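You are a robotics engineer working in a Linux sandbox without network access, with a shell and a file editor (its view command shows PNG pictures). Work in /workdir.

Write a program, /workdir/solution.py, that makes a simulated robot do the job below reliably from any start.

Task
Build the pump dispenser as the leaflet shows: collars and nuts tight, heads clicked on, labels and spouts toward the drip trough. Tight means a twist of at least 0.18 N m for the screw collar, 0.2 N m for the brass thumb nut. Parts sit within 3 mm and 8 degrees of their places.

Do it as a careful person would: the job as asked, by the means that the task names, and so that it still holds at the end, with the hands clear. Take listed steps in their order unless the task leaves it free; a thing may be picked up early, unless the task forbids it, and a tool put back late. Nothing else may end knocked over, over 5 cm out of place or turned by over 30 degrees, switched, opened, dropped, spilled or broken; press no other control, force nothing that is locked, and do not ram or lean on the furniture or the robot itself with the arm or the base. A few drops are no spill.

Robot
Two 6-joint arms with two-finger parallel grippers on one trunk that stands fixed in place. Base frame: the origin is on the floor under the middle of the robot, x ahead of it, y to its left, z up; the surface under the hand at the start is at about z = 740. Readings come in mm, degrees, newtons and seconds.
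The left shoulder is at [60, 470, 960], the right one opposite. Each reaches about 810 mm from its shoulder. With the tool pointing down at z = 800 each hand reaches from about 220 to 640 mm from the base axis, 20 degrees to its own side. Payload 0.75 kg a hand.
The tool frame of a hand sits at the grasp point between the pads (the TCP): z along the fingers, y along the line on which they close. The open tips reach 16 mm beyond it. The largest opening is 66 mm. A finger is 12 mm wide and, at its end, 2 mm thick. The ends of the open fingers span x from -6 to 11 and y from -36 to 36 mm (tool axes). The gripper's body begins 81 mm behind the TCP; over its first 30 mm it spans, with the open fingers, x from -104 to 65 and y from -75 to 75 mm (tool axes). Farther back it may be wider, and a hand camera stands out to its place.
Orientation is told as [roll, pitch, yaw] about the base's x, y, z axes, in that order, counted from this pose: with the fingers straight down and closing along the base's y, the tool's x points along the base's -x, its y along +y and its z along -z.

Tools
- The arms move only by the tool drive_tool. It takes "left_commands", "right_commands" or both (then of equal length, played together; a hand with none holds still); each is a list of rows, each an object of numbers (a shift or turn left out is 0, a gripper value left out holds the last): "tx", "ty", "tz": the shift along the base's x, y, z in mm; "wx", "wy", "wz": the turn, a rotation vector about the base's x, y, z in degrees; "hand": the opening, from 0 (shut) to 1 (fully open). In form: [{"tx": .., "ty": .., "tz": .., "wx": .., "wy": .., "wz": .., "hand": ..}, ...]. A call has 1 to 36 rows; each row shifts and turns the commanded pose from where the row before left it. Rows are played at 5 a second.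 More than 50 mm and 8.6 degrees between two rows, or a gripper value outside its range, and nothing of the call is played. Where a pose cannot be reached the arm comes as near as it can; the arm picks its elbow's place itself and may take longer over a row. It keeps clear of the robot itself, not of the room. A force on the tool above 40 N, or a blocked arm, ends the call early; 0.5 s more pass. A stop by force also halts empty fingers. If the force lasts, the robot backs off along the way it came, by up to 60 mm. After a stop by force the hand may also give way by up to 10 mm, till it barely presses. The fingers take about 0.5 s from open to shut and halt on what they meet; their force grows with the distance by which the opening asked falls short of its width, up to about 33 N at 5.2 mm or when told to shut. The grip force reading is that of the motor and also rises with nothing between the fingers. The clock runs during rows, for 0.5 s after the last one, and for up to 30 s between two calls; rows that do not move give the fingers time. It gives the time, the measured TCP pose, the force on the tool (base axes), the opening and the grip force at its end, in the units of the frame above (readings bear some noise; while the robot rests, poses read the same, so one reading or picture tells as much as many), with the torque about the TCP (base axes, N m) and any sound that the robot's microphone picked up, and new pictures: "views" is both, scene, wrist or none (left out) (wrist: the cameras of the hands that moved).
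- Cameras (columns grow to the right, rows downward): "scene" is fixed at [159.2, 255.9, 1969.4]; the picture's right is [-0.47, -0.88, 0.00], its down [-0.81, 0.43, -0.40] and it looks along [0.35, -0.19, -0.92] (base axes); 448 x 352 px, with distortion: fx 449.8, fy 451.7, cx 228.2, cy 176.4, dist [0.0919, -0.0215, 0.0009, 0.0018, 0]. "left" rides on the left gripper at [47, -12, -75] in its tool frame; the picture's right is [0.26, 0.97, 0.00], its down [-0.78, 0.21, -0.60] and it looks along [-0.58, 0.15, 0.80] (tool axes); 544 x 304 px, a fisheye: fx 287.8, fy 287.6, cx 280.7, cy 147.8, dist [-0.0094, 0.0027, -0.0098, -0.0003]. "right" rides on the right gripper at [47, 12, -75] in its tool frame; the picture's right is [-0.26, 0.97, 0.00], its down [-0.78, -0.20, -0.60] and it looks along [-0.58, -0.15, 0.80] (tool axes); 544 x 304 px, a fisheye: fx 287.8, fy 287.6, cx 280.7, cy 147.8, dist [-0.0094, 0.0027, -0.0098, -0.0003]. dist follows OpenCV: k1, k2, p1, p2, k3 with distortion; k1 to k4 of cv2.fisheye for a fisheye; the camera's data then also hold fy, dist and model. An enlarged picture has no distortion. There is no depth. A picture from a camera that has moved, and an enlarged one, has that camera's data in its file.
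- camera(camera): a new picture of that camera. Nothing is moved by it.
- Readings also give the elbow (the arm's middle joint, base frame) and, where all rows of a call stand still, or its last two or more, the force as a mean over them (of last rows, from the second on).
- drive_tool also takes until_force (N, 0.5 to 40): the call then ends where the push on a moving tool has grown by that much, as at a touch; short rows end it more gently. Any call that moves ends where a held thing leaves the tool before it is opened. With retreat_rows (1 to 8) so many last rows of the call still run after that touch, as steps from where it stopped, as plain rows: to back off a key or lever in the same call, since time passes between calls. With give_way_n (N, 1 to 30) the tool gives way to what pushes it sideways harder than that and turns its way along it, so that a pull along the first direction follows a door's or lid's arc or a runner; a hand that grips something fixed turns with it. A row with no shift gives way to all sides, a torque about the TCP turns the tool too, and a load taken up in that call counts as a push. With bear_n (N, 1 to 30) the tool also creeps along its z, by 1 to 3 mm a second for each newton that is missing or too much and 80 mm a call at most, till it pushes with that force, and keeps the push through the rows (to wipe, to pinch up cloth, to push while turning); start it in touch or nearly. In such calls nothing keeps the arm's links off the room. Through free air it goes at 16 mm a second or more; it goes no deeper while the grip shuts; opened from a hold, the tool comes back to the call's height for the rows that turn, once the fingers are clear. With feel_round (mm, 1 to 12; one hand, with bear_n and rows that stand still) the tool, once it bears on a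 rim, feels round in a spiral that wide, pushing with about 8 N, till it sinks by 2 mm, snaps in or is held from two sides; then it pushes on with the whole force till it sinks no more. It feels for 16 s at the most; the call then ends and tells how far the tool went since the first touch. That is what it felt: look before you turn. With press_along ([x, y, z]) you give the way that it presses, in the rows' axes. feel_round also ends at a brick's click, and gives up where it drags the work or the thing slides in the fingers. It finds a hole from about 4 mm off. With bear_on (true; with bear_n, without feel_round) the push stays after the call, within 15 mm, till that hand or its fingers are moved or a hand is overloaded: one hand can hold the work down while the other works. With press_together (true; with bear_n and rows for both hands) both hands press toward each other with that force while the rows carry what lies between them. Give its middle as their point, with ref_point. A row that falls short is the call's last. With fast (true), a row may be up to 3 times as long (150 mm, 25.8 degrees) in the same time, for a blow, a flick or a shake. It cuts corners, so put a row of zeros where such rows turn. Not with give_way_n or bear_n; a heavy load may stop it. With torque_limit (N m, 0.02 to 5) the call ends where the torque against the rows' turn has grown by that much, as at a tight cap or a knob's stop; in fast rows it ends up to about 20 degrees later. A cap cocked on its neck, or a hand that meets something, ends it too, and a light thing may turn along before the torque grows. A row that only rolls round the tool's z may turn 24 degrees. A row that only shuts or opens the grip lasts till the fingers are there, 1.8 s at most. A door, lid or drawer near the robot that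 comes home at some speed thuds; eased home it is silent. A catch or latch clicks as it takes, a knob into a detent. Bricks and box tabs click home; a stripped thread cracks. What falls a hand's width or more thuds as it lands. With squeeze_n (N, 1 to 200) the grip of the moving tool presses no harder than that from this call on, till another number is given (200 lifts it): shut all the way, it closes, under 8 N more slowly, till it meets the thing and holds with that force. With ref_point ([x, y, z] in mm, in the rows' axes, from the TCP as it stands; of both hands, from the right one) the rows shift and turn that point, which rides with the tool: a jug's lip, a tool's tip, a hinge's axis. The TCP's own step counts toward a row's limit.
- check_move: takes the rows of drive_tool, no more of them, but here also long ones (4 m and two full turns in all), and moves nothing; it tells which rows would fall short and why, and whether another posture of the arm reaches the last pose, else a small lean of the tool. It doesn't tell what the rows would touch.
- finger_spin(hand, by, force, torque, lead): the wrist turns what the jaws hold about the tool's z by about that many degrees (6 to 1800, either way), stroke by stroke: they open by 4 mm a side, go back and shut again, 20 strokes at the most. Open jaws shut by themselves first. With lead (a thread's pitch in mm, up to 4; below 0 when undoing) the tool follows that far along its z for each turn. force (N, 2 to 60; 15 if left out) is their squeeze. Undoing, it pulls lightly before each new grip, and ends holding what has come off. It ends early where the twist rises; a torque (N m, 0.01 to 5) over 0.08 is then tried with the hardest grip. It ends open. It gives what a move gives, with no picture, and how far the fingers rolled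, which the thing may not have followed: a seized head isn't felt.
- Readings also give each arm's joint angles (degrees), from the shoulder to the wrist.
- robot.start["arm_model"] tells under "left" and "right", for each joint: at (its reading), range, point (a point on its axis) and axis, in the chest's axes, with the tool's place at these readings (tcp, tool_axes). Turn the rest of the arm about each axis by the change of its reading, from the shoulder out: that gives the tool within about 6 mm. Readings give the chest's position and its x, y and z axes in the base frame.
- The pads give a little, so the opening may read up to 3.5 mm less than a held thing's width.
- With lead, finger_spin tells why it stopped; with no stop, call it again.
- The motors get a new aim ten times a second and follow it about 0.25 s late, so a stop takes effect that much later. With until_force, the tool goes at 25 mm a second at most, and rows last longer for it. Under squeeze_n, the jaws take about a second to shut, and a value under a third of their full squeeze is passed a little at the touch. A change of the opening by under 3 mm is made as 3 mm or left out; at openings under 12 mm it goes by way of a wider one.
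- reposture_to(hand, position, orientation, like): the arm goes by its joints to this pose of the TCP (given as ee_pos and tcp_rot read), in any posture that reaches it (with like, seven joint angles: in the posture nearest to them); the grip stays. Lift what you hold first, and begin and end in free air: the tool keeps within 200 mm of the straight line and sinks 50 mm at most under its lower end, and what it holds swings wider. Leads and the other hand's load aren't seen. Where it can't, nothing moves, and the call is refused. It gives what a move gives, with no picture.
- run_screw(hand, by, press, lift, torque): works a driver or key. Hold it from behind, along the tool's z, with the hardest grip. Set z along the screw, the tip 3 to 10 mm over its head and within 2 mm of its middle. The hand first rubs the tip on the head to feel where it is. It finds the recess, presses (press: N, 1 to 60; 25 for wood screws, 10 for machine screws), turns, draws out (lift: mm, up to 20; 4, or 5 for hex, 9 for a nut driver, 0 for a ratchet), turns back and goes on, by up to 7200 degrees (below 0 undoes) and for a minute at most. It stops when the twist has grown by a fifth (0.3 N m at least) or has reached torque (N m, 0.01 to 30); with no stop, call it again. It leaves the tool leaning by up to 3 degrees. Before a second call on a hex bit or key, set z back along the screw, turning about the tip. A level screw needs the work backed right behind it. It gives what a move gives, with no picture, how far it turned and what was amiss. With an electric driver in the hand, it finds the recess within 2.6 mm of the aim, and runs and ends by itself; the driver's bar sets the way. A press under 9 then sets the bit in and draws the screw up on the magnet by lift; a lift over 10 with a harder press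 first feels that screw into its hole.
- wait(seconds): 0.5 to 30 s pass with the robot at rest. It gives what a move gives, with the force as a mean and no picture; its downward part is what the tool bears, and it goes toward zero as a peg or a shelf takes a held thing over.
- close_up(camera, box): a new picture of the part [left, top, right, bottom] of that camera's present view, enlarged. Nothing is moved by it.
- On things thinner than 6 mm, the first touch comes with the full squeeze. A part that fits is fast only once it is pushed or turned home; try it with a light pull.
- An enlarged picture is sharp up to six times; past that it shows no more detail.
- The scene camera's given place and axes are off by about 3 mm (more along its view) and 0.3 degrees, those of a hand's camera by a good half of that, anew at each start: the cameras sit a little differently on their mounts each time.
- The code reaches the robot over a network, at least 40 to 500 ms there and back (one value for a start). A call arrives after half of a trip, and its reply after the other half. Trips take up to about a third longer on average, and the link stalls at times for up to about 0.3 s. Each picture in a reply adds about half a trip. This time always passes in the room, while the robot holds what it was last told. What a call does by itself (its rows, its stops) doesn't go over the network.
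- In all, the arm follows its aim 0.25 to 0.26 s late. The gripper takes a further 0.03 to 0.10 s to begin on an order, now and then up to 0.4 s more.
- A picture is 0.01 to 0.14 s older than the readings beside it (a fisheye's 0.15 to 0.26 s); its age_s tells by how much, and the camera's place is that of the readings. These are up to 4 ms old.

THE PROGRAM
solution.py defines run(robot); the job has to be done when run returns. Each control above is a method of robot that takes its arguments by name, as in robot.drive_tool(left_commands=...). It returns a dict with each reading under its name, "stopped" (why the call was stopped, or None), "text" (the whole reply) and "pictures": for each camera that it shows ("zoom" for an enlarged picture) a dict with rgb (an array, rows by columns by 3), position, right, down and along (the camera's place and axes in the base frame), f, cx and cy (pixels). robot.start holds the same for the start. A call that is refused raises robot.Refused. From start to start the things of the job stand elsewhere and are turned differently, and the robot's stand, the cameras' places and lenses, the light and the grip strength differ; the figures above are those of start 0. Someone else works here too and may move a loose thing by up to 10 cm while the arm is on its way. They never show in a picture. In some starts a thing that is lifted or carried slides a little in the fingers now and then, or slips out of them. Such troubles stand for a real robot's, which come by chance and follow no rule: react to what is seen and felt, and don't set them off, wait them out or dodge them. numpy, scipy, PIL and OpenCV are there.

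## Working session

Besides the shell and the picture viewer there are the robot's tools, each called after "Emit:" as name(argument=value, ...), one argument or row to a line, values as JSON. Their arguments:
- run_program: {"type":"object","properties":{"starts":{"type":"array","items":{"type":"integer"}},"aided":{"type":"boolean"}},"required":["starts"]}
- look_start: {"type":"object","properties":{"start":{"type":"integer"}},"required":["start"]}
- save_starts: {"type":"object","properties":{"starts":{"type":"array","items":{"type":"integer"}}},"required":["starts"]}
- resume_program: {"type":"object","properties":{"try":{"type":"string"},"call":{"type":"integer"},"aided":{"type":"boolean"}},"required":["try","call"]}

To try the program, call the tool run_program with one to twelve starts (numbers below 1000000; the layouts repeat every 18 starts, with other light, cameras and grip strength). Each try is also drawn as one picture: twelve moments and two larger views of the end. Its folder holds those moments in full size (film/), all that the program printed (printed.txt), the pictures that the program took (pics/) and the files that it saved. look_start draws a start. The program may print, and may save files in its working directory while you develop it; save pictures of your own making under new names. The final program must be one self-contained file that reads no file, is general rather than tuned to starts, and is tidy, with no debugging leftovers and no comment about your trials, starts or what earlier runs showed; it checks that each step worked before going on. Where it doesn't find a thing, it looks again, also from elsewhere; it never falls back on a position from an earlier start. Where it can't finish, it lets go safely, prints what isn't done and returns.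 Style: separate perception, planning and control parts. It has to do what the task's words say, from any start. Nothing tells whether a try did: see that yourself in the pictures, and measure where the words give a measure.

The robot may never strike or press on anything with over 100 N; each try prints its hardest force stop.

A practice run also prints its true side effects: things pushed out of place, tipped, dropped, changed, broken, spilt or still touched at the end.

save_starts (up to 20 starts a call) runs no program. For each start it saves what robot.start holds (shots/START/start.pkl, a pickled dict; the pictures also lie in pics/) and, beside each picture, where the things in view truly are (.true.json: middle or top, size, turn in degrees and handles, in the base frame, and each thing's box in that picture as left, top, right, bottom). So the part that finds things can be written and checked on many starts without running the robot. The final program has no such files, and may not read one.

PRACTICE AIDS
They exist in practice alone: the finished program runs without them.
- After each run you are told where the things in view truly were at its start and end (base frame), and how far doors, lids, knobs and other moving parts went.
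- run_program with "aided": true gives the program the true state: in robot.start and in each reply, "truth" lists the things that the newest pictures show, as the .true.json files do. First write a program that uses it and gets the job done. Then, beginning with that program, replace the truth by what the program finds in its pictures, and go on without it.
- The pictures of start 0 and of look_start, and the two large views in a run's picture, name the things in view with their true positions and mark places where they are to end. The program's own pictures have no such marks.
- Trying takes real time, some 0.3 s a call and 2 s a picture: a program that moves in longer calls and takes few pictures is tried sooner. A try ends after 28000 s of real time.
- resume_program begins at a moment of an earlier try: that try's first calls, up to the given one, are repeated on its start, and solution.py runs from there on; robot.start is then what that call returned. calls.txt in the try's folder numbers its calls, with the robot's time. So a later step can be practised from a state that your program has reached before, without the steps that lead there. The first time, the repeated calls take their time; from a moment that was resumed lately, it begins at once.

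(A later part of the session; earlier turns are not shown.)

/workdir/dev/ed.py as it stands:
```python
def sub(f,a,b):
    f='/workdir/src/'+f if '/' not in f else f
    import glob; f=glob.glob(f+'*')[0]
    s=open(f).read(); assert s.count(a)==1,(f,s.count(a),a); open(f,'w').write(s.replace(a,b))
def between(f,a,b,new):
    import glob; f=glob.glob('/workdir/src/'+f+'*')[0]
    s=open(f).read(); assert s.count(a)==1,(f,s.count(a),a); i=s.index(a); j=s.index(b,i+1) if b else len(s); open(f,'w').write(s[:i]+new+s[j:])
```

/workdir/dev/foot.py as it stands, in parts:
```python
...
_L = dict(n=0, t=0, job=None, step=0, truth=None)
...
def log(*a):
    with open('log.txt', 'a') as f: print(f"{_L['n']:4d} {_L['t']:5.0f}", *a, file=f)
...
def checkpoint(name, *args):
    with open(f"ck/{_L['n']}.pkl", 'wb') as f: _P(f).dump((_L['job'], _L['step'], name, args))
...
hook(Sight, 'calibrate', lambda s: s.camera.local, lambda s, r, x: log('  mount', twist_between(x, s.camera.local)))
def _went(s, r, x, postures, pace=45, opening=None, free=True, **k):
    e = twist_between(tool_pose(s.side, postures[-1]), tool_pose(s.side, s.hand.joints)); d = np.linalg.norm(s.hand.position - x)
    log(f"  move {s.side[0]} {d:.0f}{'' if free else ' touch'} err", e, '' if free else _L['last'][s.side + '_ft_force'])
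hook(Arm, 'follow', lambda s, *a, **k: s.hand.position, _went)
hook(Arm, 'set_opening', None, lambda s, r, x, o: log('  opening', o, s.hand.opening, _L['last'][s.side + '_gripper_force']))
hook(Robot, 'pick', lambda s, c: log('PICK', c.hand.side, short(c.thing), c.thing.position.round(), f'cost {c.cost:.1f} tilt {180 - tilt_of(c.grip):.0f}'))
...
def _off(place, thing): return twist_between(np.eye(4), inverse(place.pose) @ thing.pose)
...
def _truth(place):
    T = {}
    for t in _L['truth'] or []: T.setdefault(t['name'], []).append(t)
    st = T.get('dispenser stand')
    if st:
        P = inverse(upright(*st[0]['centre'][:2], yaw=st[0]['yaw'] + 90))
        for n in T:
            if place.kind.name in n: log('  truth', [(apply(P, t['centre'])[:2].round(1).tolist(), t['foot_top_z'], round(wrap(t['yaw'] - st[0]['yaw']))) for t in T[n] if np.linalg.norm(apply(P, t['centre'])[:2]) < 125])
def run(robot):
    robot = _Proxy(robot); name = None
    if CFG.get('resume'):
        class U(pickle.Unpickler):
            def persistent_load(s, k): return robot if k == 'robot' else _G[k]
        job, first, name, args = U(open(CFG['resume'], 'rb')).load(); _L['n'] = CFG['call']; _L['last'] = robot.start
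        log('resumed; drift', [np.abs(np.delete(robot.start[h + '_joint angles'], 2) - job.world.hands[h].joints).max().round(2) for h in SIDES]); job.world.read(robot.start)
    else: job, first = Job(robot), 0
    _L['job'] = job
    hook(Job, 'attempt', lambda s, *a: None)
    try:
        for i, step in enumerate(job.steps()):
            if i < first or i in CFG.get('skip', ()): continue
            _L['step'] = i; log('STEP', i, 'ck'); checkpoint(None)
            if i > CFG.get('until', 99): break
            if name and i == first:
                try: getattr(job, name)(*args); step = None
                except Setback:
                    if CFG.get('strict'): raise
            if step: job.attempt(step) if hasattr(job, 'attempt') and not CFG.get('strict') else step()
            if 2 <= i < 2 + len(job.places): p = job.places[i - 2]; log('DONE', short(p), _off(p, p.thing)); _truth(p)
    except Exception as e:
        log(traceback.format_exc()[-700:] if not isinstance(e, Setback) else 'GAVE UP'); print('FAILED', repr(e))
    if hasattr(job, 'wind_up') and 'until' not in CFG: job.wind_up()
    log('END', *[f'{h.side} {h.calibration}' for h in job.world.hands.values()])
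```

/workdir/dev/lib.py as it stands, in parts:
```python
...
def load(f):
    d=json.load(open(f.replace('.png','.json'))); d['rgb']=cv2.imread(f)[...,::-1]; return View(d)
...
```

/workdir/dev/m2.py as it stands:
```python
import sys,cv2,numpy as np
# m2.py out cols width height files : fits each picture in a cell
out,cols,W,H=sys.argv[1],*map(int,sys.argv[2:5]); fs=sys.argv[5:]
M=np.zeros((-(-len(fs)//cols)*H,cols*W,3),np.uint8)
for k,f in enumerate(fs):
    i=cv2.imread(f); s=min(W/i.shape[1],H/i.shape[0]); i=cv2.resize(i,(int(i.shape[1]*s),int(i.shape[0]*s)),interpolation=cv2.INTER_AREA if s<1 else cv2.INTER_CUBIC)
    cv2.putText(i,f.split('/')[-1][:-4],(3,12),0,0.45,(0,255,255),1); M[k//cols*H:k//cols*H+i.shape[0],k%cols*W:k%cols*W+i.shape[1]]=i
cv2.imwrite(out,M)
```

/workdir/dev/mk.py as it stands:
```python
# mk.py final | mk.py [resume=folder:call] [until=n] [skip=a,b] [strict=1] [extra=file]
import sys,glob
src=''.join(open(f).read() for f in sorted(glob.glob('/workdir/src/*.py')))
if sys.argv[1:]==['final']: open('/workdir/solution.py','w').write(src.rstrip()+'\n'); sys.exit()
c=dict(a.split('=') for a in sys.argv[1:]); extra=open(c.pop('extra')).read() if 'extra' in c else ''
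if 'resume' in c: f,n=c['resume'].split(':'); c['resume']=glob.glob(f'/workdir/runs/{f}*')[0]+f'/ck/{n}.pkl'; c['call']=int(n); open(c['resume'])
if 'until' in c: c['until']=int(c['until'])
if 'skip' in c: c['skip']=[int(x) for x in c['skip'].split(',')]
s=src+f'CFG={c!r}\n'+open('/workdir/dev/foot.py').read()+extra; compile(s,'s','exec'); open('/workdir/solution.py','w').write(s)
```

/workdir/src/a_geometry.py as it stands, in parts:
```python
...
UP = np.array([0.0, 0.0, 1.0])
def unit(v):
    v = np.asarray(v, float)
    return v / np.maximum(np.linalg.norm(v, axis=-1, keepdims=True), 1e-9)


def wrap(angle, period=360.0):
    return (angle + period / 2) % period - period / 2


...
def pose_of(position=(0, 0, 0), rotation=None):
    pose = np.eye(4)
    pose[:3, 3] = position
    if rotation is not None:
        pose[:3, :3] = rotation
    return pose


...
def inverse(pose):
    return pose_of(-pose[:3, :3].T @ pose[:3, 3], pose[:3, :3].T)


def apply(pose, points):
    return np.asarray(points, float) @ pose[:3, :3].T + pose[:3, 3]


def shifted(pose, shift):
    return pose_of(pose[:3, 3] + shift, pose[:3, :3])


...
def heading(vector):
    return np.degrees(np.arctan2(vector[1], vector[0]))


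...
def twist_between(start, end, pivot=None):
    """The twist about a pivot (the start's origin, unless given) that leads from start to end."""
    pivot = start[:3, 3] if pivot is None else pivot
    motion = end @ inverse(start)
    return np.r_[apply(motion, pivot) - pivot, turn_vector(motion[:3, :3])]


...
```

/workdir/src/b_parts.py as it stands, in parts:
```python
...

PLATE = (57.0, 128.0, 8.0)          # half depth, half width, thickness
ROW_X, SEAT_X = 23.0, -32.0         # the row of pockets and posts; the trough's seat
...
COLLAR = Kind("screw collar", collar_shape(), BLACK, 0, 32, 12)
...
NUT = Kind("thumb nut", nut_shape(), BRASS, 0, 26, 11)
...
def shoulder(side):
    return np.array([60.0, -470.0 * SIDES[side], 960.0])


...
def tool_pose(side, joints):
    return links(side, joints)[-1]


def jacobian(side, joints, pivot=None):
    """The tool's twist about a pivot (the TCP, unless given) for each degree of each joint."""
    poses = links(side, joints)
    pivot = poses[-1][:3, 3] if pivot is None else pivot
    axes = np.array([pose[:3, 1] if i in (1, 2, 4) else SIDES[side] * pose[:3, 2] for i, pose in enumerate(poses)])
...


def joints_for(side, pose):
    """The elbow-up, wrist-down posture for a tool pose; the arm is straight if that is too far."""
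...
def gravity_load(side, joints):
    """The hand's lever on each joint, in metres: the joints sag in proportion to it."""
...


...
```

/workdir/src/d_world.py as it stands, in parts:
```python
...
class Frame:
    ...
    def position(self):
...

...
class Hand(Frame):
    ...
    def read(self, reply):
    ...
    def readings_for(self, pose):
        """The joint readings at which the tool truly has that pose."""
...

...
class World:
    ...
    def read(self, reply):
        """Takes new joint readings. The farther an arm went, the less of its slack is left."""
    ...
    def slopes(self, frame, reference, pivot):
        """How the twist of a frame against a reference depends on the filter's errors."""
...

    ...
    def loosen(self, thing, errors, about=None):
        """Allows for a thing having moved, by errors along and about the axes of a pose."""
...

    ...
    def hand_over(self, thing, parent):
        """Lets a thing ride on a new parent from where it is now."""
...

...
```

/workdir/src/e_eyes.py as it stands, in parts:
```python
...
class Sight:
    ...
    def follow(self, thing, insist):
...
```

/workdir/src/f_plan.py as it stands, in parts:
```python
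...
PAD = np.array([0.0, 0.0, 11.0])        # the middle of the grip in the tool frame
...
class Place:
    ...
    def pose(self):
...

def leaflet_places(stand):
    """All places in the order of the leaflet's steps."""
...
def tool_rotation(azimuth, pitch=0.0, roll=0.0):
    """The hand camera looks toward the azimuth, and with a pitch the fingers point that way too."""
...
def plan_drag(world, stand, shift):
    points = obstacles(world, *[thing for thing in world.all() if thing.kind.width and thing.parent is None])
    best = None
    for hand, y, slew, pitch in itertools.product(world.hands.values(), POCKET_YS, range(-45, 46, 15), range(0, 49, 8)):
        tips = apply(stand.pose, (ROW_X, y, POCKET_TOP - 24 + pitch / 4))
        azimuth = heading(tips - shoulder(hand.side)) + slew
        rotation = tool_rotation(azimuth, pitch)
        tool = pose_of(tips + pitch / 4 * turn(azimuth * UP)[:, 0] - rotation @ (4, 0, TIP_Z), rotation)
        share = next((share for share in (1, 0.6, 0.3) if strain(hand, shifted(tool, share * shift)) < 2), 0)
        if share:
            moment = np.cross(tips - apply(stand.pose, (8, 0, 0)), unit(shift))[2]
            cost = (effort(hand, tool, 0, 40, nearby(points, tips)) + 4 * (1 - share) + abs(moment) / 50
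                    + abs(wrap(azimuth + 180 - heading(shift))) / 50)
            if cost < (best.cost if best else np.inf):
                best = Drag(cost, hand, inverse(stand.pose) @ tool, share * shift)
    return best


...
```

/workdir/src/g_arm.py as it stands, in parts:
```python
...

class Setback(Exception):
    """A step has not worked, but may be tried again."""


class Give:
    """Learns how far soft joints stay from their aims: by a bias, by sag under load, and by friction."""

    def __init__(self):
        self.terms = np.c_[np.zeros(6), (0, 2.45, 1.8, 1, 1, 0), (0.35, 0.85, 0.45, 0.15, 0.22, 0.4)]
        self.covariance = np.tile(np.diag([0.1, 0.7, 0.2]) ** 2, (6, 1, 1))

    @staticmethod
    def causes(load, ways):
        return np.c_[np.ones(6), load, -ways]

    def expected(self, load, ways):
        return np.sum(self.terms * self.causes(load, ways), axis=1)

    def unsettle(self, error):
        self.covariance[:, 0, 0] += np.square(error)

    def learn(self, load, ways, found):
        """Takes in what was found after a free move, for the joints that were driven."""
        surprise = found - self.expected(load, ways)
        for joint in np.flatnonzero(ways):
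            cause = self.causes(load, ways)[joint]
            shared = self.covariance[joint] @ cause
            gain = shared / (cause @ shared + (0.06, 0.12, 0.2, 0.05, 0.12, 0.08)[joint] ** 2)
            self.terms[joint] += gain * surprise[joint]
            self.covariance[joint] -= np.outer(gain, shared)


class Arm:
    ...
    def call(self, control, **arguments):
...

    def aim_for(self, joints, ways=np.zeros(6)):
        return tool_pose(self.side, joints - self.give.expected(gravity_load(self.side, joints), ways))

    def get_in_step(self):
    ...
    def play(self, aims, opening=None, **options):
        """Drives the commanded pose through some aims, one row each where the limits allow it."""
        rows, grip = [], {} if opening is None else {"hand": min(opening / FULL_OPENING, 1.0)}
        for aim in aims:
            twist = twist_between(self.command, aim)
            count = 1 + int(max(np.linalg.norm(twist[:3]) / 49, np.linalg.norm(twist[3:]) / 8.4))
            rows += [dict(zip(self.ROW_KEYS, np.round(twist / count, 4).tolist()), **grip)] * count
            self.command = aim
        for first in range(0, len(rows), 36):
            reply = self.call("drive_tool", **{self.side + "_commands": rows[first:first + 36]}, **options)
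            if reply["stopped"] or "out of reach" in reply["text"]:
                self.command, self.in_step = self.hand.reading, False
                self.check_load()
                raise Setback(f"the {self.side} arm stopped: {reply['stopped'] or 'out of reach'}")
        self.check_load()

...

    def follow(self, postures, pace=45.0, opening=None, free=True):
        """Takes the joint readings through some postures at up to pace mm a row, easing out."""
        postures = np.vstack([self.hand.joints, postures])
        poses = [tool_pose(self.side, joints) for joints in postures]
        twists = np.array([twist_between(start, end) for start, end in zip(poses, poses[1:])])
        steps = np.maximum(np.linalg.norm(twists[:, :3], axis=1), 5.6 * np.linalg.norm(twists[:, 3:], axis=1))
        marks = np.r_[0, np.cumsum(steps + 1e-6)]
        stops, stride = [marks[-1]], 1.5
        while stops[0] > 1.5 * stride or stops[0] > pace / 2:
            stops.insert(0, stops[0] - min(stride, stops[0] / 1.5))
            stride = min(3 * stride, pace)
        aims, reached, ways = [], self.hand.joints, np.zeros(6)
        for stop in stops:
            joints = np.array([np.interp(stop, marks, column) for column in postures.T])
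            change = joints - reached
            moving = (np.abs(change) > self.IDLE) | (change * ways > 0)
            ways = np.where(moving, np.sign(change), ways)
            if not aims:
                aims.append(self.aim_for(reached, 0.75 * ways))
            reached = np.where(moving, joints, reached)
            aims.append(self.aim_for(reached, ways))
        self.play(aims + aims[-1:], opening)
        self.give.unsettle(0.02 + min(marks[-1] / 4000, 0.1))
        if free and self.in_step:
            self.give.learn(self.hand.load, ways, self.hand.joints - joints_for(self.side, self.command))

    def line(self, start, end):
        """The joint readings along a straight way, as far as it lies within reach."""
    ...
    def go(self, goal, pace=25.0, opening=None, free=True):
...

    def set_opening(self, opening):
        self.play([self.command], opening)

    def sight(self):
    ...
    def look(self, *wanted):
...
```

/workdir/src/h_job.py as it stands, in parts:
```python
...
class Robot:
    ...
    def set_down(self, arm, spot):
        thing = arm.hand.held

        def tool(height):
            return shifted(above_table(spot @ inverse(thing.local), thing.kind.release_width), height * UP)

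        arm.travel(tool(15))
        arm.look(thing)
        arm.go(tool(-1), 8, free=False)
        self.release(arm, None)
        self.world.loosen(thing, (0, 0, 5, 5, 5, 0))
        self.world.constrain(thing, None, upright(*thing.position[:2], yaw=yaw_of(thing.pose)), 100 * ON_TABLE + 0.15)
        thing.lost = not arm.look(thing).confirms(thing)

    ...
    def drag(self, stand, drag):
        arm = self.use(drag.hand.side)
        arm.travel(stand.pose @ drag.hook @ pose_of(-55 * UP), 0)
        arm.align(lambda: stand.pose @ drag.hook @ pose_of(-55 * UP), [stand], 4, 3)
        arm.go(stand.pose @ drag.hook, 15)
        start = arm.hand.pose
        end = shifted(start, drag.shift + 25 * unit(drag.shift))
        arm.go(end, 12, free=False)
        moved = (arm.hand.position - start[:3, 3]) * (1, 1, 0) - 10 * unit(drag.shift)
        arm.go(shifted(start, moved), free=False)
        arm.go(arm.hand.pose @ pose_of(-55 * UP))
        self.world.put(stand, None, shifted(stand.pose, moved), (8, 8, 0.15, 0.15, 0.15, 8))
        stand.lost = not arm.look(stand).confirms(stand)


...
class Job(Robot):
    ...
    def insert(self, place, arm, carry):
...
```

View /workdir/view/a.png

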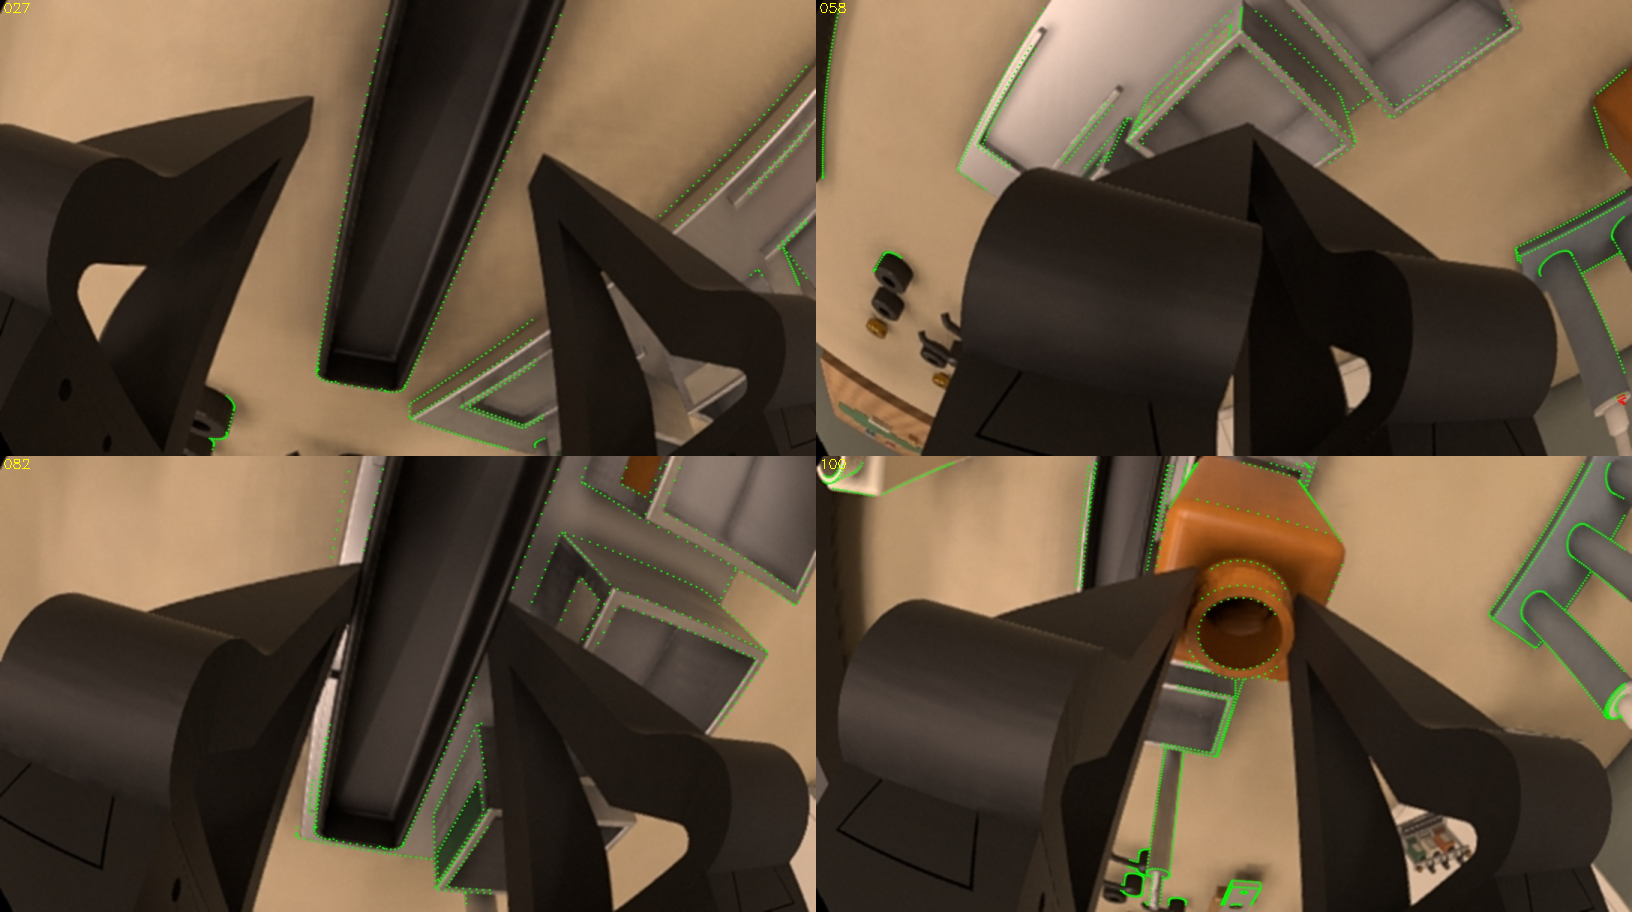

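```bash
cd /workdir && python - <<'E'
import sys; sys.path.insert(0,'dev')
from ed import *
sub('b_','PLATE = (57.0, 128.0, 8.0) ','PLATE = (57.0, 128.0, 10.0)')
sub('g_','''    def unsettle(self''','''    def for_push(self, slopes, force):
        """How much farther the joints have to aim for the tool to push with a force."""
        return np.degrees(force @ slopes[:3]) / 1000 / self.STIFFNESS

    def unsettle(self''')
sub('g_','''and by friction."""

''','''and by friction."""

    STIFFNESS = np.array([0.75, 4.6, 4.0, 0.18, 0.9, 0.18])     # N m for each degree

''')
sub('g_','''    def aim_for(self, joints, ways=np.zeros(6)):
        return tool_pose(self.side, joints - self.give.expected(gravity_load(self.side, joints), ways))
''','''    def aim_for(self, joints, ways=np.zeros(6), push=None):
        extra = 0 if push is None else self.give.for_push(jacobian(self.side, joints), push)
        return tool_pose(self.side, joints + extra - self.give.expected(gravity_load(self.side, joints), ways))
''')
sub('g_','''    def follow(self, postures, pace=45.0, opening=None, free=True):
        """Takes the joint readings through some postures at up to pace mm a row, easing out."""''','''    def follow(self, postures, pace=45.0, opening=None, push=None):
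        """Takes the joint readings through some postures at up to pace mm a row, easing out.

        A move that touches something gives the force to push with, even if that is zero.
        """''')
sub('g_','aims.append(self.aim_for(reached, ways))','aims.append(self.aim_for(reached, ways, push))')
sub('g_','if free and self.in_step','if push is None and self.in_step')
sub('g_','''opening=None, free=True):
        self.follow(self.line(self.hand.pose, goal)[1:], pace, opening, free)''','''opening=None, push=None):
        self.follow(self.line(self.hand.pose, goal)[1:], pace, opening, push)''')
sub('g_','class Setback','''TOUCH = np.zeros(3)


class Setback''')
sub('h_','''        end = shifted(start, drag.shift + 25 * unit(drag.shift))
        arm.go(end, 12, free=False)
        moved = (arm.hand.position - start[:3, 3]) * (1, 1, 0) - 10 * unit(drag.shift)
''','''        slack = 20 * unit(drag.shift)
        arm.go(shifted(start, drag.shift + slack), 12, push=6 * unit(drag.shift) - 6 * UP)
        moved = (arm.hand.position - start[:3, 3]) * (1, 1, 0) - slack
''')
s=open('src/h_job.py').read().replace('free=False','push=TOUCH'); open('src/h_job.py','w').write(s)
sub('f_','''4 * (1 - share) + abs(moment) / 50
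''','''4 * (1 - share) + abs(moment) / 50 + pitch / 16
''')
sub('dev/foot.py','free=True, **k):','push=None, **k):\n    free = push is None')
sub('dev/foot.py',"        log('resumed; drift'","        for p, q in zip(job.places, leaflet_places(job.stand)): p.offset, p.entry = q.offset, q.entry\n        log('resumed; drift'")
E
cat > dev/x1.py <<'E'
_fin=Job.finish
def finish(self,place,arm,carry):
    if place.kind is COLLAR:
        log('FINISH ck',_off(place,carry.thing)); checkpoint('finish',place,arm,carry)
        for i in range(3):
            r=arm.call('finger_spin',hand='left',by=360,force=15,torque=0.24,lead=3.0)
            log('spin',r['stopped'],arm.hand.joints,apply(inverse(place.pose),apply(arm.hand.pose,PAD)),arm.hand.opening)
            arm.sight(); _truth(place)
            if r['stopped']: break
        raise Setback('stop')
    _fin(self,place,arm,carry)
Job.finish=finish
E
python dev/mk.py resume=011_start2:105 until=9 extra=dev/x1.py
cat > dev/lg <<'E'
#!/bin/bash
# brief log of a run folder (prefix); second arg: first call number for the full log
d=$(ls -d /workdir/runs/$1* | tail -1)
if [ -z "$2" ]; then grep -v ' look\|move [lr] [0-9]* err\|opening\|STEP' $d/log.txt | cut -c1-260; else awk -v a=$2 -v b=${3:-9999} '$1>=a && $1<=b' $d/log.txt | cut -c1-${4:-130}; fi
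E
chmod +x dev/lg
```

```text
(no output)
```

Emit:
resume_program(
  try="011_start2",
  call=105,
  aided=true,
)

```text
start 2: the program ran to its end; ended at 492 s after 176 calls; force stops 0; side effects: ds collar1 is still touched; picture: runs/012_start2/film.png
truly, at the start (base frame, mm): dispenser stand middle [519.0, 119.0, 812.0], turned -85.0 degrees; drip trough middle [387.0, 90.0, 749.0], turned -62.0 degrees; shampoo flask middle [548.0, 372.0, 793.0], turned -76.0 degrees; dip tube middle [646.0, 431.0, 821.0], turned -89.0 degrees; conditioner flask middle [333.0, 358.0, 793.0], turned -67.0 degrees; dip tube middle [647.0, 371.0, 821.0], turned -89.0 degrees; body wash flask middle [386.0, 490.0, 793.0], turned -52.0 degrees; dip tube middle [648.0, 311.0, 821.0], turned -89.0 degrees; locking bar middle [637.0, -196.0, 762.0], turned -76.0 degrees; screw collar middle [400.0, -96.0, 748.0], turned -71.0 degrees; pump head middle [482.0, -94.0, 751.0], turned -93.0 degrees; screw collar middle [413.0, -165.0, 748.0], turned -80.0 degrees; pump head middle [481.0, -164.0, 751.0], turned -87.0 degrees; screw collar middle [487.0, -212.0, 748.0], turned -85.0 degrees; pump head middle [551.0, -210.0, 751.0], turned -80.0 degrees; brass thumb nut middle [419.0, -253.0, 747.0], turned -47.0 degrees
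truly, at the end (base frame, mm): dispenser stand middle [422.0, 211.0, 812.0], turned -80.0 degrees; drip trough middle [389.0, 205.0, 759.0], turned -79.0 degrees; shampoo flask middle [430.0, 280.0, 803.0], turned -80.0 degrees; dip tube middle [430.0, 281.0, 829.0], turned 57.0 degrees; conditioner flask middle [443.0, 214.0, 803.0], turned -169.0 degrees; dip tube middle [444.0, 214.0, 829.0], turned 25.0 degrees; body wash flask middle [455.0, 150.0, 803.0], turned -81.0 degrees; dip tube middle [455.0, 149.0, 829.0], turned 130.0 degrees; locking bar middle [637.0, -196.0, 762.0], turned -76.0 degrees; screw collar middle [382.0, 19.0, 748.0], turned -101.0 degrees; pump head middle [482.0, -94.0, 751.0], turned -93.0 degrees; screw collar middle [429.0, 280.0, 860.0], turned -155.0 degrees; pump head middle [481.0, -164.0, 751.0], turned -87.0 degrees; screw collar middle [314.0, -2.0, 748.0], turned -86.0 degrees; pump head middle [551.0, -210.0, 751.0], turned -80.0 degrees; brass thumb nut middle [419.0, -253.0, 747.0], turned -47.0 degrees
FAILED Setback('stop')
```

```bash
cd /workdir; dev/lg 012
```

```text
 105     0 resumed; drift [np.float64(0.06), np.float64(0.03)]
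 105     0 PICK left condi [264. 270. 740.] cost 0.3 tilt 0
 114   171 INSERT condi ck 
 121   182   move l 36 touch err [ 0.1  0.2  1.8 -0.3 -0.   0.2] [-0.6, -0.9, 4.9]
 122   182 FINISH condi ck [ 0.2 -0.5  0.2]
 125   185 DONE condi [-1.3  0.6 -0.1  0.6  1.   1.3]
 125   185   truth [([21.2, -0.7], [750.0, 856.0], -89)]
 125   185 PICK left body [393. 491. 740.] cost 0.3 tilt 0
 134   198 INSERT body ck 
 145   212   move l 34 touch err [-0.2 -0.1  1.5 -0.1  0.1 -0.2] [0.8, -0.3, 3.0]
 146   212 FINISH body ck [-0.4 -0.1 -0.2]
 149   215 DONE body [-0.1 -0.2 -0.3 -0.1  0.1  0. ]
 149   215   truth [([21.9, -65.8], [750.0, 856.0], -1)]
 149   215 PICK left tube [653. 428. 849.] cost 3.6 tilt 20
 158   234 INSERT tube ck 
 163   248   move l 97 touch err [-0.3 -0.7  3.4 -0.2 -0.1 -0.2] [0.1, -1.2, 8.1]
 164   248 FINISH tube ck [-0.7 -0.4  1.5]
 167   252 DONE tube [ -0.7  -0.3   2.2   0.9  -1.6 134.6]
 167   252   truth [([20.5, 64.4], [762.0, 896.0], 135)]
 167   252 PICK left tube [654. 369. 849.] cost 3.8 tilt 20
 176   272 INSERT tube ck 
 184   290   move l 95 touch err [ 1.1 -0.3  3.5  0.1 -0.6 -0. ] [1.7, -1.6, 8.6]
 185   290 FINISH tube ck [ 1.1 -0.5  1.2]
 188   293 DONE tube [  0.5   0.1   1.2   2.3   0.3 105. ]
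 188   293   truth [([20.5, 64.4], [762.0, 896.0], 135), ([22.2, -0.9], [762.0, 896.0], 105)]
 188   293 PICK left tube [655. 308. 849.] cost 3.9 tilt 28
 197   308 INSERT tube ck 
 207   326   move l 98 touch err [-0.   0.3  3.1 -0.  -0.4  0.4] [-0.9, 0.9, 4.5]
 208   326 FINISH tube ck [ 0.3 -0.2  1.9]
 211   330 DONE tube [   0.4   -0.6    1.8    1.3    0.4 -149.6]
 211   330   truth [([20.5, 64.4], [762.0, 896.0], 135), ([22.2, -0.9], [762.0, 896.0], 105), ([21.7, -66.8], [762.0, 896.0], -150)]
 211   330 PICK right colla [ 491. -214.  740.] cost 0.9 tilt 0
 224   353 SETDOWN [315.   0.]
 227   359   move r 18 touch err [ 1.5 -0.6  0.6 -0.1 -0.1  0.2] [0.5, 1.0, 2.4]
 230   361 PICK right colla [ 414. -164.  740.] cost 0.4 tilt 0
 239   374 SETDOWN [265.  50.]
 242   380   move r 15 touch err [ 2.5 -0.   1.4 -0.  -0.   0.2] [-1.4, -2.0, 2.9]
 245   382 PICK right colla [402. -95. 740.] cost 0.6 tilt 0
 254   398 SETDOWN [385.  20.]
 257   404   move r 13 touch err [ 0.2  0.2  1.1 -0.1 -0.   0.3] [-1.9, -1.0, 3.0]
 260   406 PICK left colla [267.  50. 740.] cost 1.5 tilt 0
 271   427 INSERT colla ck 
 278   440   move l 48 touch err [ 1.2 -0.5  8.6 -0.4 -0.6 -0.3] [-0.9, 1.6, 16.3]
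 279   440 FINISH ck [ 0.8 -0.6  6.8 -0.7 -0.4 -0.1]
 280   492   > finger_spin {'hand': 'left', 'by': 360, 'force': 15, 'torque': 0.24, 'lead': 3.0} fingers rolled: 91.0 | strokes: 3 | stopped: the grip shut on nothing
 280   492 spin the grip shut on nothing [  27.4   22.4   99.3   -1.1   59.6 -175. ] [ 2.6 -5.   3. ] 38.0
 281   492   truth [([18.9, 66.7], [851.0, 868.0], -75)]
 281   492 SETBACK stop
 281   492 GAVE UP
 281   492 END left [ 0.9 -0.4  0.4 -2.1 -2.2 -0.9  0.   0.6 -0.8  2.7  2.1  0. ] right [-1.2  0.1 -0.3  2.9  0.5 -1.3  0.  -0.1 -1.   0.  -0.   0. ]
```

```bash
cd /workdir && tail -4 runs/012*/calls.txt; dev/lg 012 260 281 | grep -v END; ls runs/012*/pics | tail -3; python dev/m2.py view/a.png 3 600 336 runs/012*/ov/{155,162,167,267,277,279}.jpg $(ls runs/012*/pics/*.png | tail -1) $(ls runs/012*/film/* | tail -2)
```

```text
278 439.5 s drive_tool
279 439.5 s camera
280 492.0 s finger_spin
281 492.1 s camera
 260   406   look 0.3s  colla 0.85 d0.9/0.3 | sta58 tro84
 260   406 PICK left colla [267.  50. 740.] cost 1.5 tilt 0
 261   412   move r 554 err [ 1.2 -0.6  4.6 -0.1 -0.4  0.4] 
 262   413   move r 6 err [ 1.9 -0.2 -0.9 -0.   0.5 -0. ] 
 263   417   move l 445 err [-0.2 -1.1 -2.2  0.2  0.1 -0. ] 
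 264   419   move l 139 err [-0.2 -0.  -0.1 -0.1  0.1 -0.2] 
 265   419   look 0.5s  colla 0.86 d3.6/0.8 | sta69 tro64 col78 hea87
 266   422   move l 22 err [-0.6 -0.  -0.7  0.   0.1 -0. ] 
 267   422   look 0.3s  colla 0.80 d0.5/0.2 | sta82 tro60 col73 col71
 268   424   move l 14 err [-0.3  0.5 -0.5  0.1  0.  -0.1] 
 269   424   look 0.2s  colla 0.76 d0.5/0.1 | sta80 col71
 270   425   opening 0 31.2 31.9
 271   427   move l 23 err [-0.7 -0.6 -1.7  0.1  0.2  0.1] 
 271   427 INSERT colla ck 
 272   431   move l 322 err [-0.2 -1.   0.3 -0.5  0.1  0.1] 
 273   431   look 1.0s  colla 0.74 d0.8/0.7 stand 0.54 d1.8/0.0 shamp 0.78 d1.8/0.1 | rac77 tro84 bod72 lea94 tub79 tub66 tub70 he
 274   434   move l 9 err [-0.5  0.8 -0.   0.2 -0.2 -0.2] 
 275   434   look 0.7s  colla 0.74 d0.1/0.9 stand 0.60 d0.6/0.2 shamp 0.84 d0.7/0.2 | rac74 tro85 bod73 con60 lea90 tub75 tub66 tu
 276   436   move l 1 err [ 0.4  0.3  0.2 -0.   0.  -0.2] 
 277   436   look 0.7s  colla 0.74 d0.1/0.5 stand 0.63 d0.2/0.0 shamp 0.86 d0.3/0.0 | rac75 tro87 bod75 con69 lea88 tub74 tub71 tu
 278   440   move l 48 touch err [ 1.2 -0.5  8.6 -0.4 -0.6 -0.3] [-0.9, 1.6, 16.3]
 279   440   look 0.9s  colla 0.53 d0.1/0.1 stand 0.67 d0.4/0.2 shamp 0.78 d0.6/0.2 | rac67 tro67 bod78 con56 lea72 tub63 tub68 tu
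 279   440 FINISH ck [ 0.8 -0.6  6.8 -0.7 -0.4 -0.1]
 280   492   > finger_spin {'hand': 'left', 'by': 360, 'force': 15, 'torque': 0.24, 'lead': 3.0} fingers rolled: 91.0 | strokes: 3
 280   492 spin the grip shut on nothing [  27.4   22.4   99.3   -1.1   59.6 -175. ] [ 2.6 -5.   3. ] 38.0
 281   492   truth [([18.9, 66.7], [851.0, 868.0], -75)]
 281   492 SETBACK stop
 281   492 GAVE UP
318_left.png
321_left.json
321_left.png[ WARN:0@0.011] global loadsave.cpp:275 findDecoder imread_('runs/012*/ov/155.jpg'): can't open/read file: check file path/integrity
Traceback (most recent call last):
  File "/workdir/dev/m2.py", line 6, in <module>
    i=cv2.imread(f); s=min(W/i.shape[1],H/i.shape[0]); i=cv2.resize(i,(int(i.shape[1]*s),int(i.shape[0]*s)),interpolation=cv2.INTER_AREA if s<1 else cv2.INTER_CUBIC)
                             ^^^^^^^
AttributeError: 'NoneType' object has no attribute 'shape'
```

View /workdir/view/a.png

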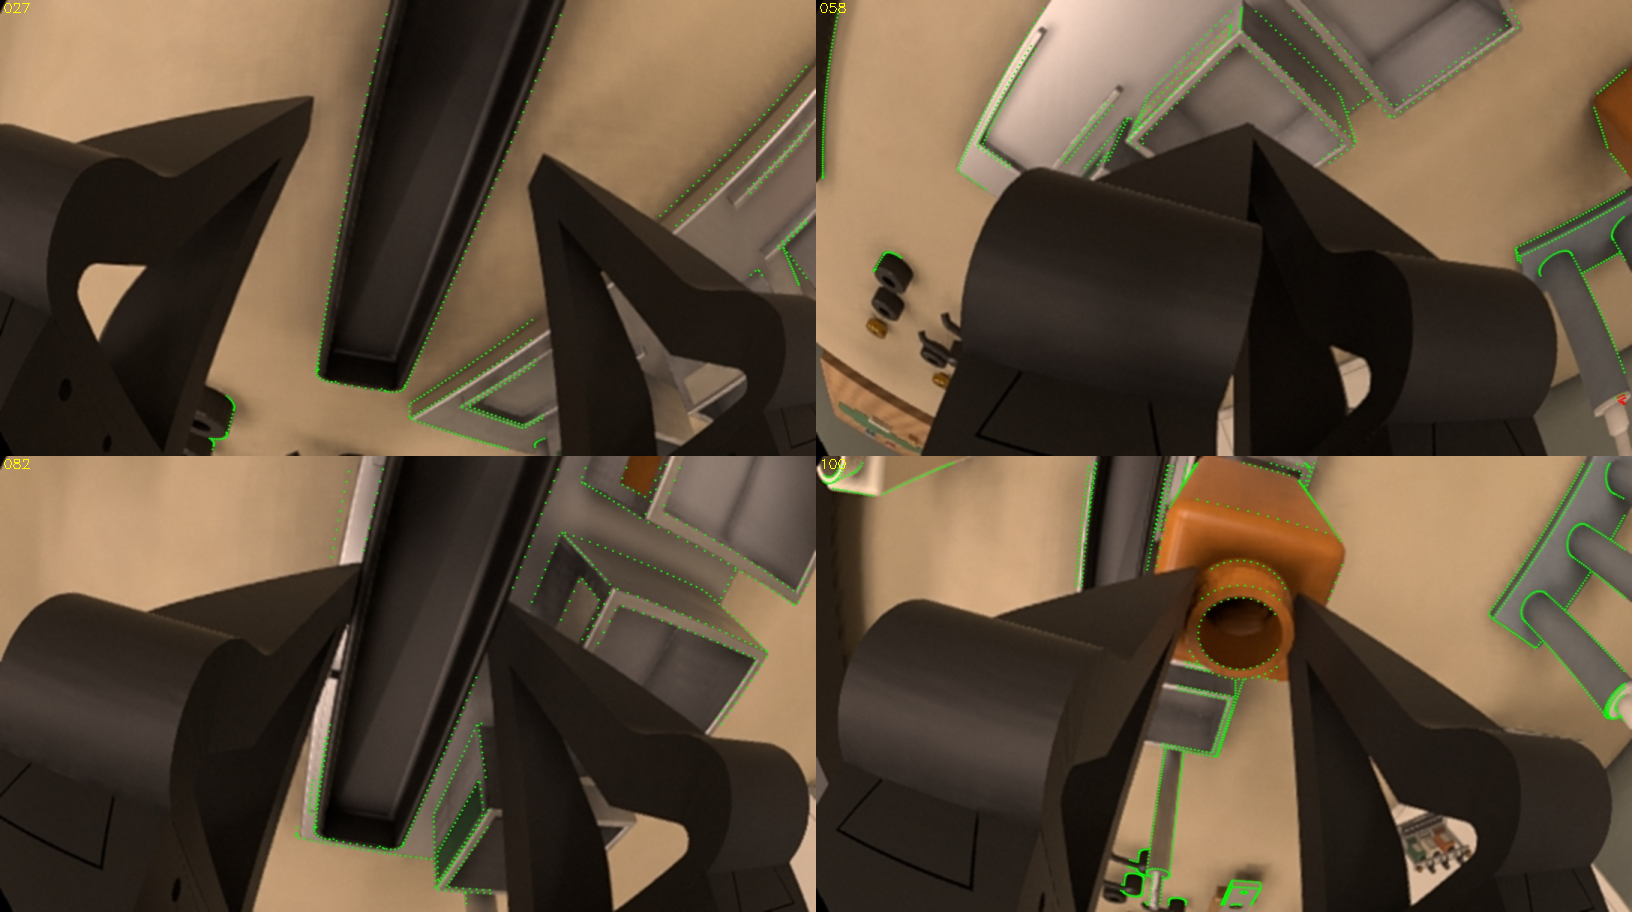

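```bash
cd /workdir && cat > dev/ov <<'E'
#!/usr/bin/env python
# ov run cols W n.. : montage of overlays (nearest at or before call n); fN = film moment; pN = N-th last raw picture
import sys,glob,os,subprocess
d=sorted(glob.glob(f'/workdir/runs/{sys.argv[1]}*'))[-1]; o=sorted(glob.glob(d+'/ov/*.jpg'),key=lambda f:int(os.path.basename(f)[:-4])); fs=[]
for a in sys.argv[4:]:
    if a[0]=='f': fs.append(sorted(glob.glob(d+'/film/*'))[int(a[1:])])
    elif a[0]=='p': fs.append(sorted(glob.glob(d+'/pics/*.png'))[-int(a[1:])])
    else: fs.append([f for f in o if int(os.path.basename(f)[:-4])<=int(a)][-1])
W=int(sys.argv[3]); os.path.exists('/workdir/view/a.png') and os.remove('/workdir/view/a.png'); subprocess.run(['python','/workdir/dev/m2.py','/workdir/view/a.png',sys.argv[2],str(W),str(W*304//544),*fs])
E
chmod +x dev/ov; dev/ov 012 3 520 156 162 167 267 277 279 p1 f-1 f-2; python - <<'E'
import pickle,glob
f=open(glob.glob('/workdir/runs/012*/replies.pkl')[0],'rb')
while 1:
    try: n,name,k,r=pickle.load(f)
    except EOFError: break
    if n in(278,280): print([l for l in r['text'].split('\n') if not l.startswith(('right','chest','truth'))])
E
```

```text
['time: 439.5', 'left_ee_pos: [432.2, 283.6, 873.5]', 'left_tcp_rot: [-1.0, 1.0, -92.5]', 'left_ft_force: [-0.9, 1.6, 16.3]', 'left_torque: [0.11, 0.27, -0.07]', 'left_width: 31.2', 'left_gripper_force: 31.5', 'left_joint angles: [26.9, 20.2, 0.0, 99.3, -0.7, 61.8, -65.4]', 'left_elbow: [202.2, 398.0, 1221.0]', "left joints allow a turn about the tool's z of: [110.0, -240.0]"]
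['time: 492.0', 'left_ee_pos: [434.7, 279.7, 857.3]', 'left_tcp_rot: [-1.0, -1.3, 157.1]', 'left_ft_force: [1.1, -1.6, 4.1]', 'left_torque: [-0.25, 0.16, 0.08]', 'left_width: 38.0', 'left_gripper_force: 3.6', 'left_joint angles: [27.4, 22.4, 0.0, 99.3, -1.1, 59.6, -175.0]', 'left_elbow: [210.1, 391.9, 1215.1]', 'fingers rolled: 91.0', 'strokes: 3', 'stopped: the grip shut on nothing']
```

View /workdir/view/a.png

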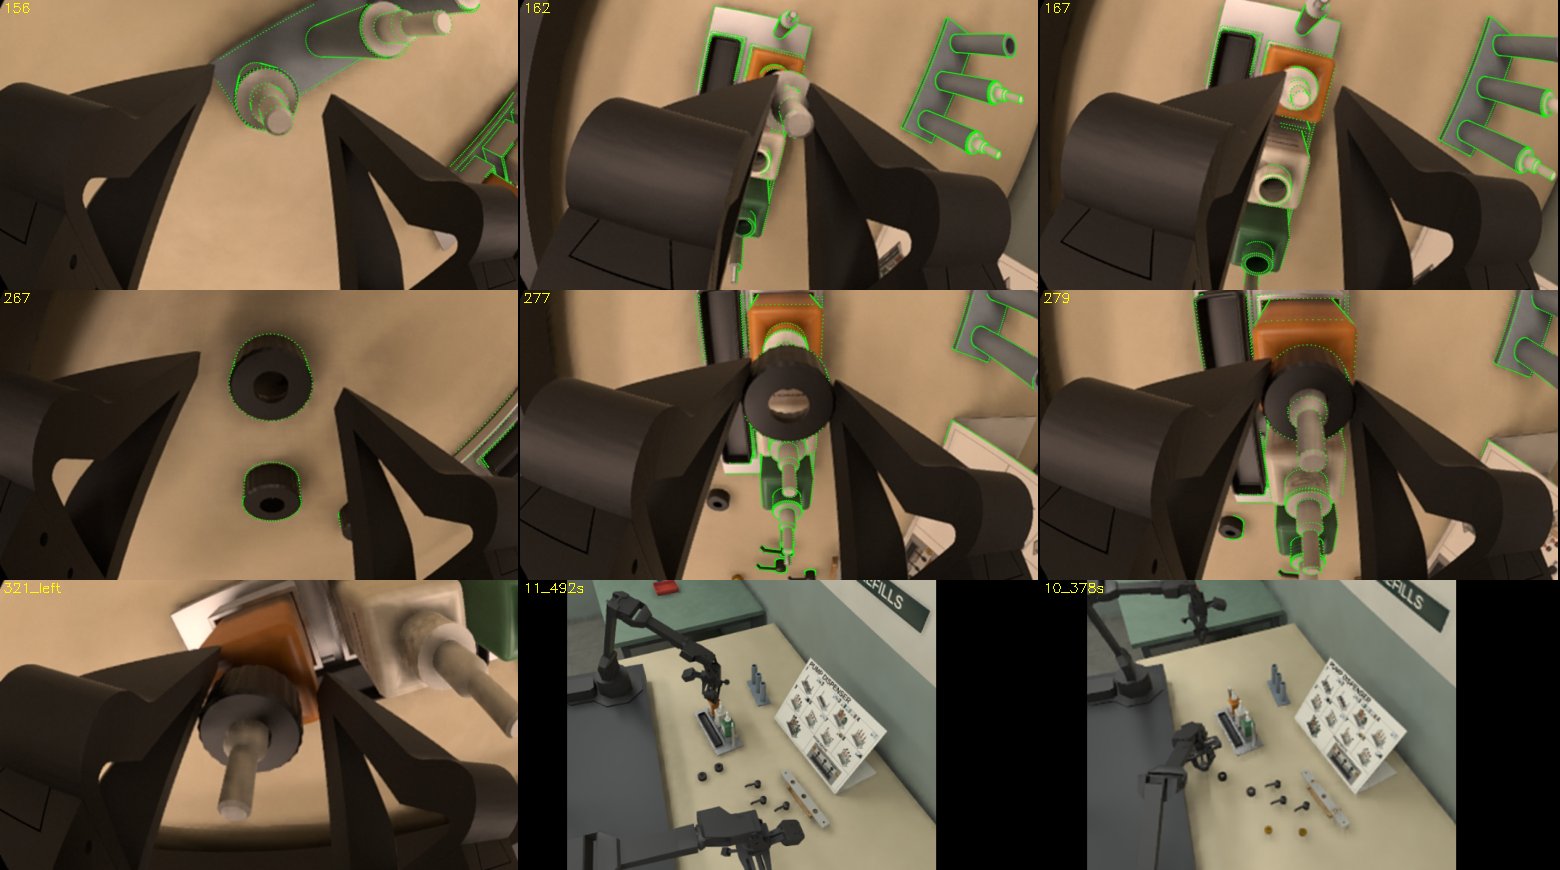

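```bash
cd /workdir && python - <<'E'
import sys; sys.path.insert(0,'dev')
from ed import *
sub('g_','''    def set_opening(self, opening):
        self.play([self.command], opening)
''','''    def set_opening(self, opening, squeeze=200):
        self.play([self.command], opening, squeeze_n=squeeze)
''')
sub('g_','''np.linalg.norm(twist[3:]) / 8.4))
''','''np.linalg.norm(twist[3:]) / 25))
            if np.linalg.norm(twist[3:]) / count > 8.4:
                options["fast"] = True
''')
sub('g_','''        steps = np.maximum(np.linalg.norm(twists[:, :3], axis=1), 5.6 * np.linalg.norm(twists[:, 3:], axis=1))
''','''        turns = np.abs(np.diff(postures, axis=0)) * (5, 5, 4, 4, 4, 2)
        steps = np.maximum(np.linalg.norm(twists[:, :3], axis=1), turns.max(1))
''')
sub('g_','''        poses = [tool_pose(self.side, joints) for joints in postures]
        twists = np.array([twist_between(start, end) for start, end in zip(poses, poses[1:])])
''','''        shifts = np.diff([tool_pose(self.side, joints)[:3, 3] for joints in postures], axis=0)
''')
sub('g_','np.linalg.norm(twists[:, :3], axis=1), turns','np.linalg.norm(shifts, axis=1), turns')
sub('g_','def follow(self, postures, pace=45.0, opening=None, push=None):','def follow(self, postures, pace=45.0, opening=None, push=None, **options):')
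sub('g_','self.play(aims + aims[-1:], opening)','self.play(aims + aims[-1:], opening, **options)')
sub('dev/foot.py',"lambda s, r, x, o: log('  opening', o,","lambda s, r, x, o, *a, **k: log('  opening', o, *a,")
E
cat > dev/x1.py <<'E'
_fin=Job.finish
def tq(arm):
    r=_L['last']; a=joints_for('left',arm.command)
    log('  twist defl %.2f'%wrap(arm.hand.joints[5]-a[5]),'tq %.2f'%(np.array(r['left_torque'])@arm.hand.reading[:3,2]),'J7',arm.hand.joints[5].round(1),'w',arm.hand.opening,r['left_gripper_force'],'lag',arm.give.terms[5].round(2).tolist())
def finish(self,place,arm,carry):
    if place.kind in (COLLAR,NUT):
        thing=carry.thing; hand=arm.hand; hand.held=None; self.world.hand_over(thing,place.host)
        def at(j7,dz=0):
            p=place.pose[:3,3].copy(); p[2]=thing.position[2]+thing.kind.grip_z+2+PAD[2]+dz
            q=hand.readings_for(pose_of(p,tool_rotation(heading(p-shoulder('left'))))); q[5]=j7; return q
        for i in range(4):
            arm.follow([hand.joints],push=TOUCH); arm.set_opening(thing.kind.release_width)
            arm.follow([at(hand.joints[5]),at(165)]); tq(arm)
            self.world.loosen(thing,(.3,.3,3,.3,.3,0)); self.world.loosen(place.host,(.5,.5,0,.5,.5,1))
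            arm.look(thing,place.host,self.stand); log('off',_off(place,thing)); _truth(place)
            arm.follow([at(165)])
            arm.set_opening(0,8)
            arm.follow([at(-165,-2.5)],push=-1*UP); tq(arm)
        arm.follow([hand.joints],push=TOUCH); arm.set_opening(thing.kind.release_width)
        arm.follow([at(hand.joints[5]),at(-65)]); arm.look(thing,place.host,self.stand); _truth(place); arm.set_opening(0)
        for i in range(6):
            arm.follow([hand.joints-(0,0,0,0,0,3)],push=TOUCH); tq(arm)
        arm.sight(); _truth(place)
        raise Setback('stop')
    _fin(self,place,arm,carry)
Job.finish=finish
E
python dev/mk.py resume=012:279 until=9 strict=1 extra=dev/x1.py
```

```text
(no output)
```

Emit:
resume_program(
  try="012_start2",
  call=279,
  aided=true,
)

```text
start 2: the program ran to its end; ended at 496 s after 28 calls; force stops 0; side effects: ds collar1 is still touched; picture: runs/013_start2/film.png
truly, at the start (base frame, mm): dispenser stand middle [519.0, 119.0, 812.0], turned -85.0 degrees; drip trough middle [387.0, 90.0, 749.0], turned -62.0 degrees; shampoo flask middle [548.0, 372.0, 793.0], turned -76.0 degrees; dip tube middle [646.0, 431.0, 821.0], turned -89.0 degrees; conditioner flask middle [333.0, 358.0, 793.0], turned -67.0 degrees; dip tube middle [647.0, 371.0, 821.0], turned -89.0 degrees; body wash flask middle [386.0, 490.0, 793.0], turned -52.0 degrees; dip tube middle [648.0, 311.0, 821.0], turned -89.0 degrees; locking bar middle [637.0, -196.0, 762.0], turned -76.0 degrees; screw collar middle [400.0, -96.0, 748.0], turned -71.0 degrees; pump head middle [482.0, -94.0, 751.0], turned -93.0 degrees; screw collar middle [413.0, -165.0, 748.0], turned -80.0 degrees; pump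 head middle [481.0, -164.0, 751.0], turned -87.0 degrees; screw collar middle [487.0, -212.0, 748.0], turned -85.0 degrees; pump head middle [551.0, -210.0, 751.0], turned -80.0 degrees; brass thumb nut middle [419.0, -253.0, 747.0], turned -47.0 degrees
truly, at the end (base frame, mm): dispenser stand middle [424.0, 212.0, 812.0], turned -80.0 degrees; drip trough middle [390.0, 206.0, 759.0], turned -80.0 degrees; shampoo flask middle [436.0, 282.0, 805.0], turned -80.0 degrees; dip tube middle [438.0, 283.0, 831.0], turned 54.0 degrees; conditioner flask middle [445.0, 215.0, 803.0], turned -170.0 degrees; dip tube middle [445.0, 215.0, 829.0], turned 25.0 degrees; body wash flask middle [455.0, 150.0, 803.0], turned -82.0 degrees; dip tube middle [455.0, 149.0, 829.0], turned 129.0 degrees; locking bar middle [637.0, -196.0, 762.0], turned -76.0 degrees; screw collar middle [382.0, 19.0, 748.0], turned -101.0 degrees; pump head middle [482.0, -94.0, 751.0], turned -93.0 degrees; screw collar middle [440.0, 285.0, 855.0], turned 119.0 degrees; pump head middle [481.0, -164.0, 751.0], turned -87.0 degrees; screw collar middle [314.0, -2.0, 748.0], turned -86.0 degrees; pump head middle [551.0, -210.0, 751.0], turned -80.0 degrees; brass thumb nut middle [419.0, -253.0, 747.0], turned -47.0 degrees
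FAILED Setback('the left arm stopped: stopped in row 8 (left hand): the held thing left the tool; the commanded pose is now the measured one')
```

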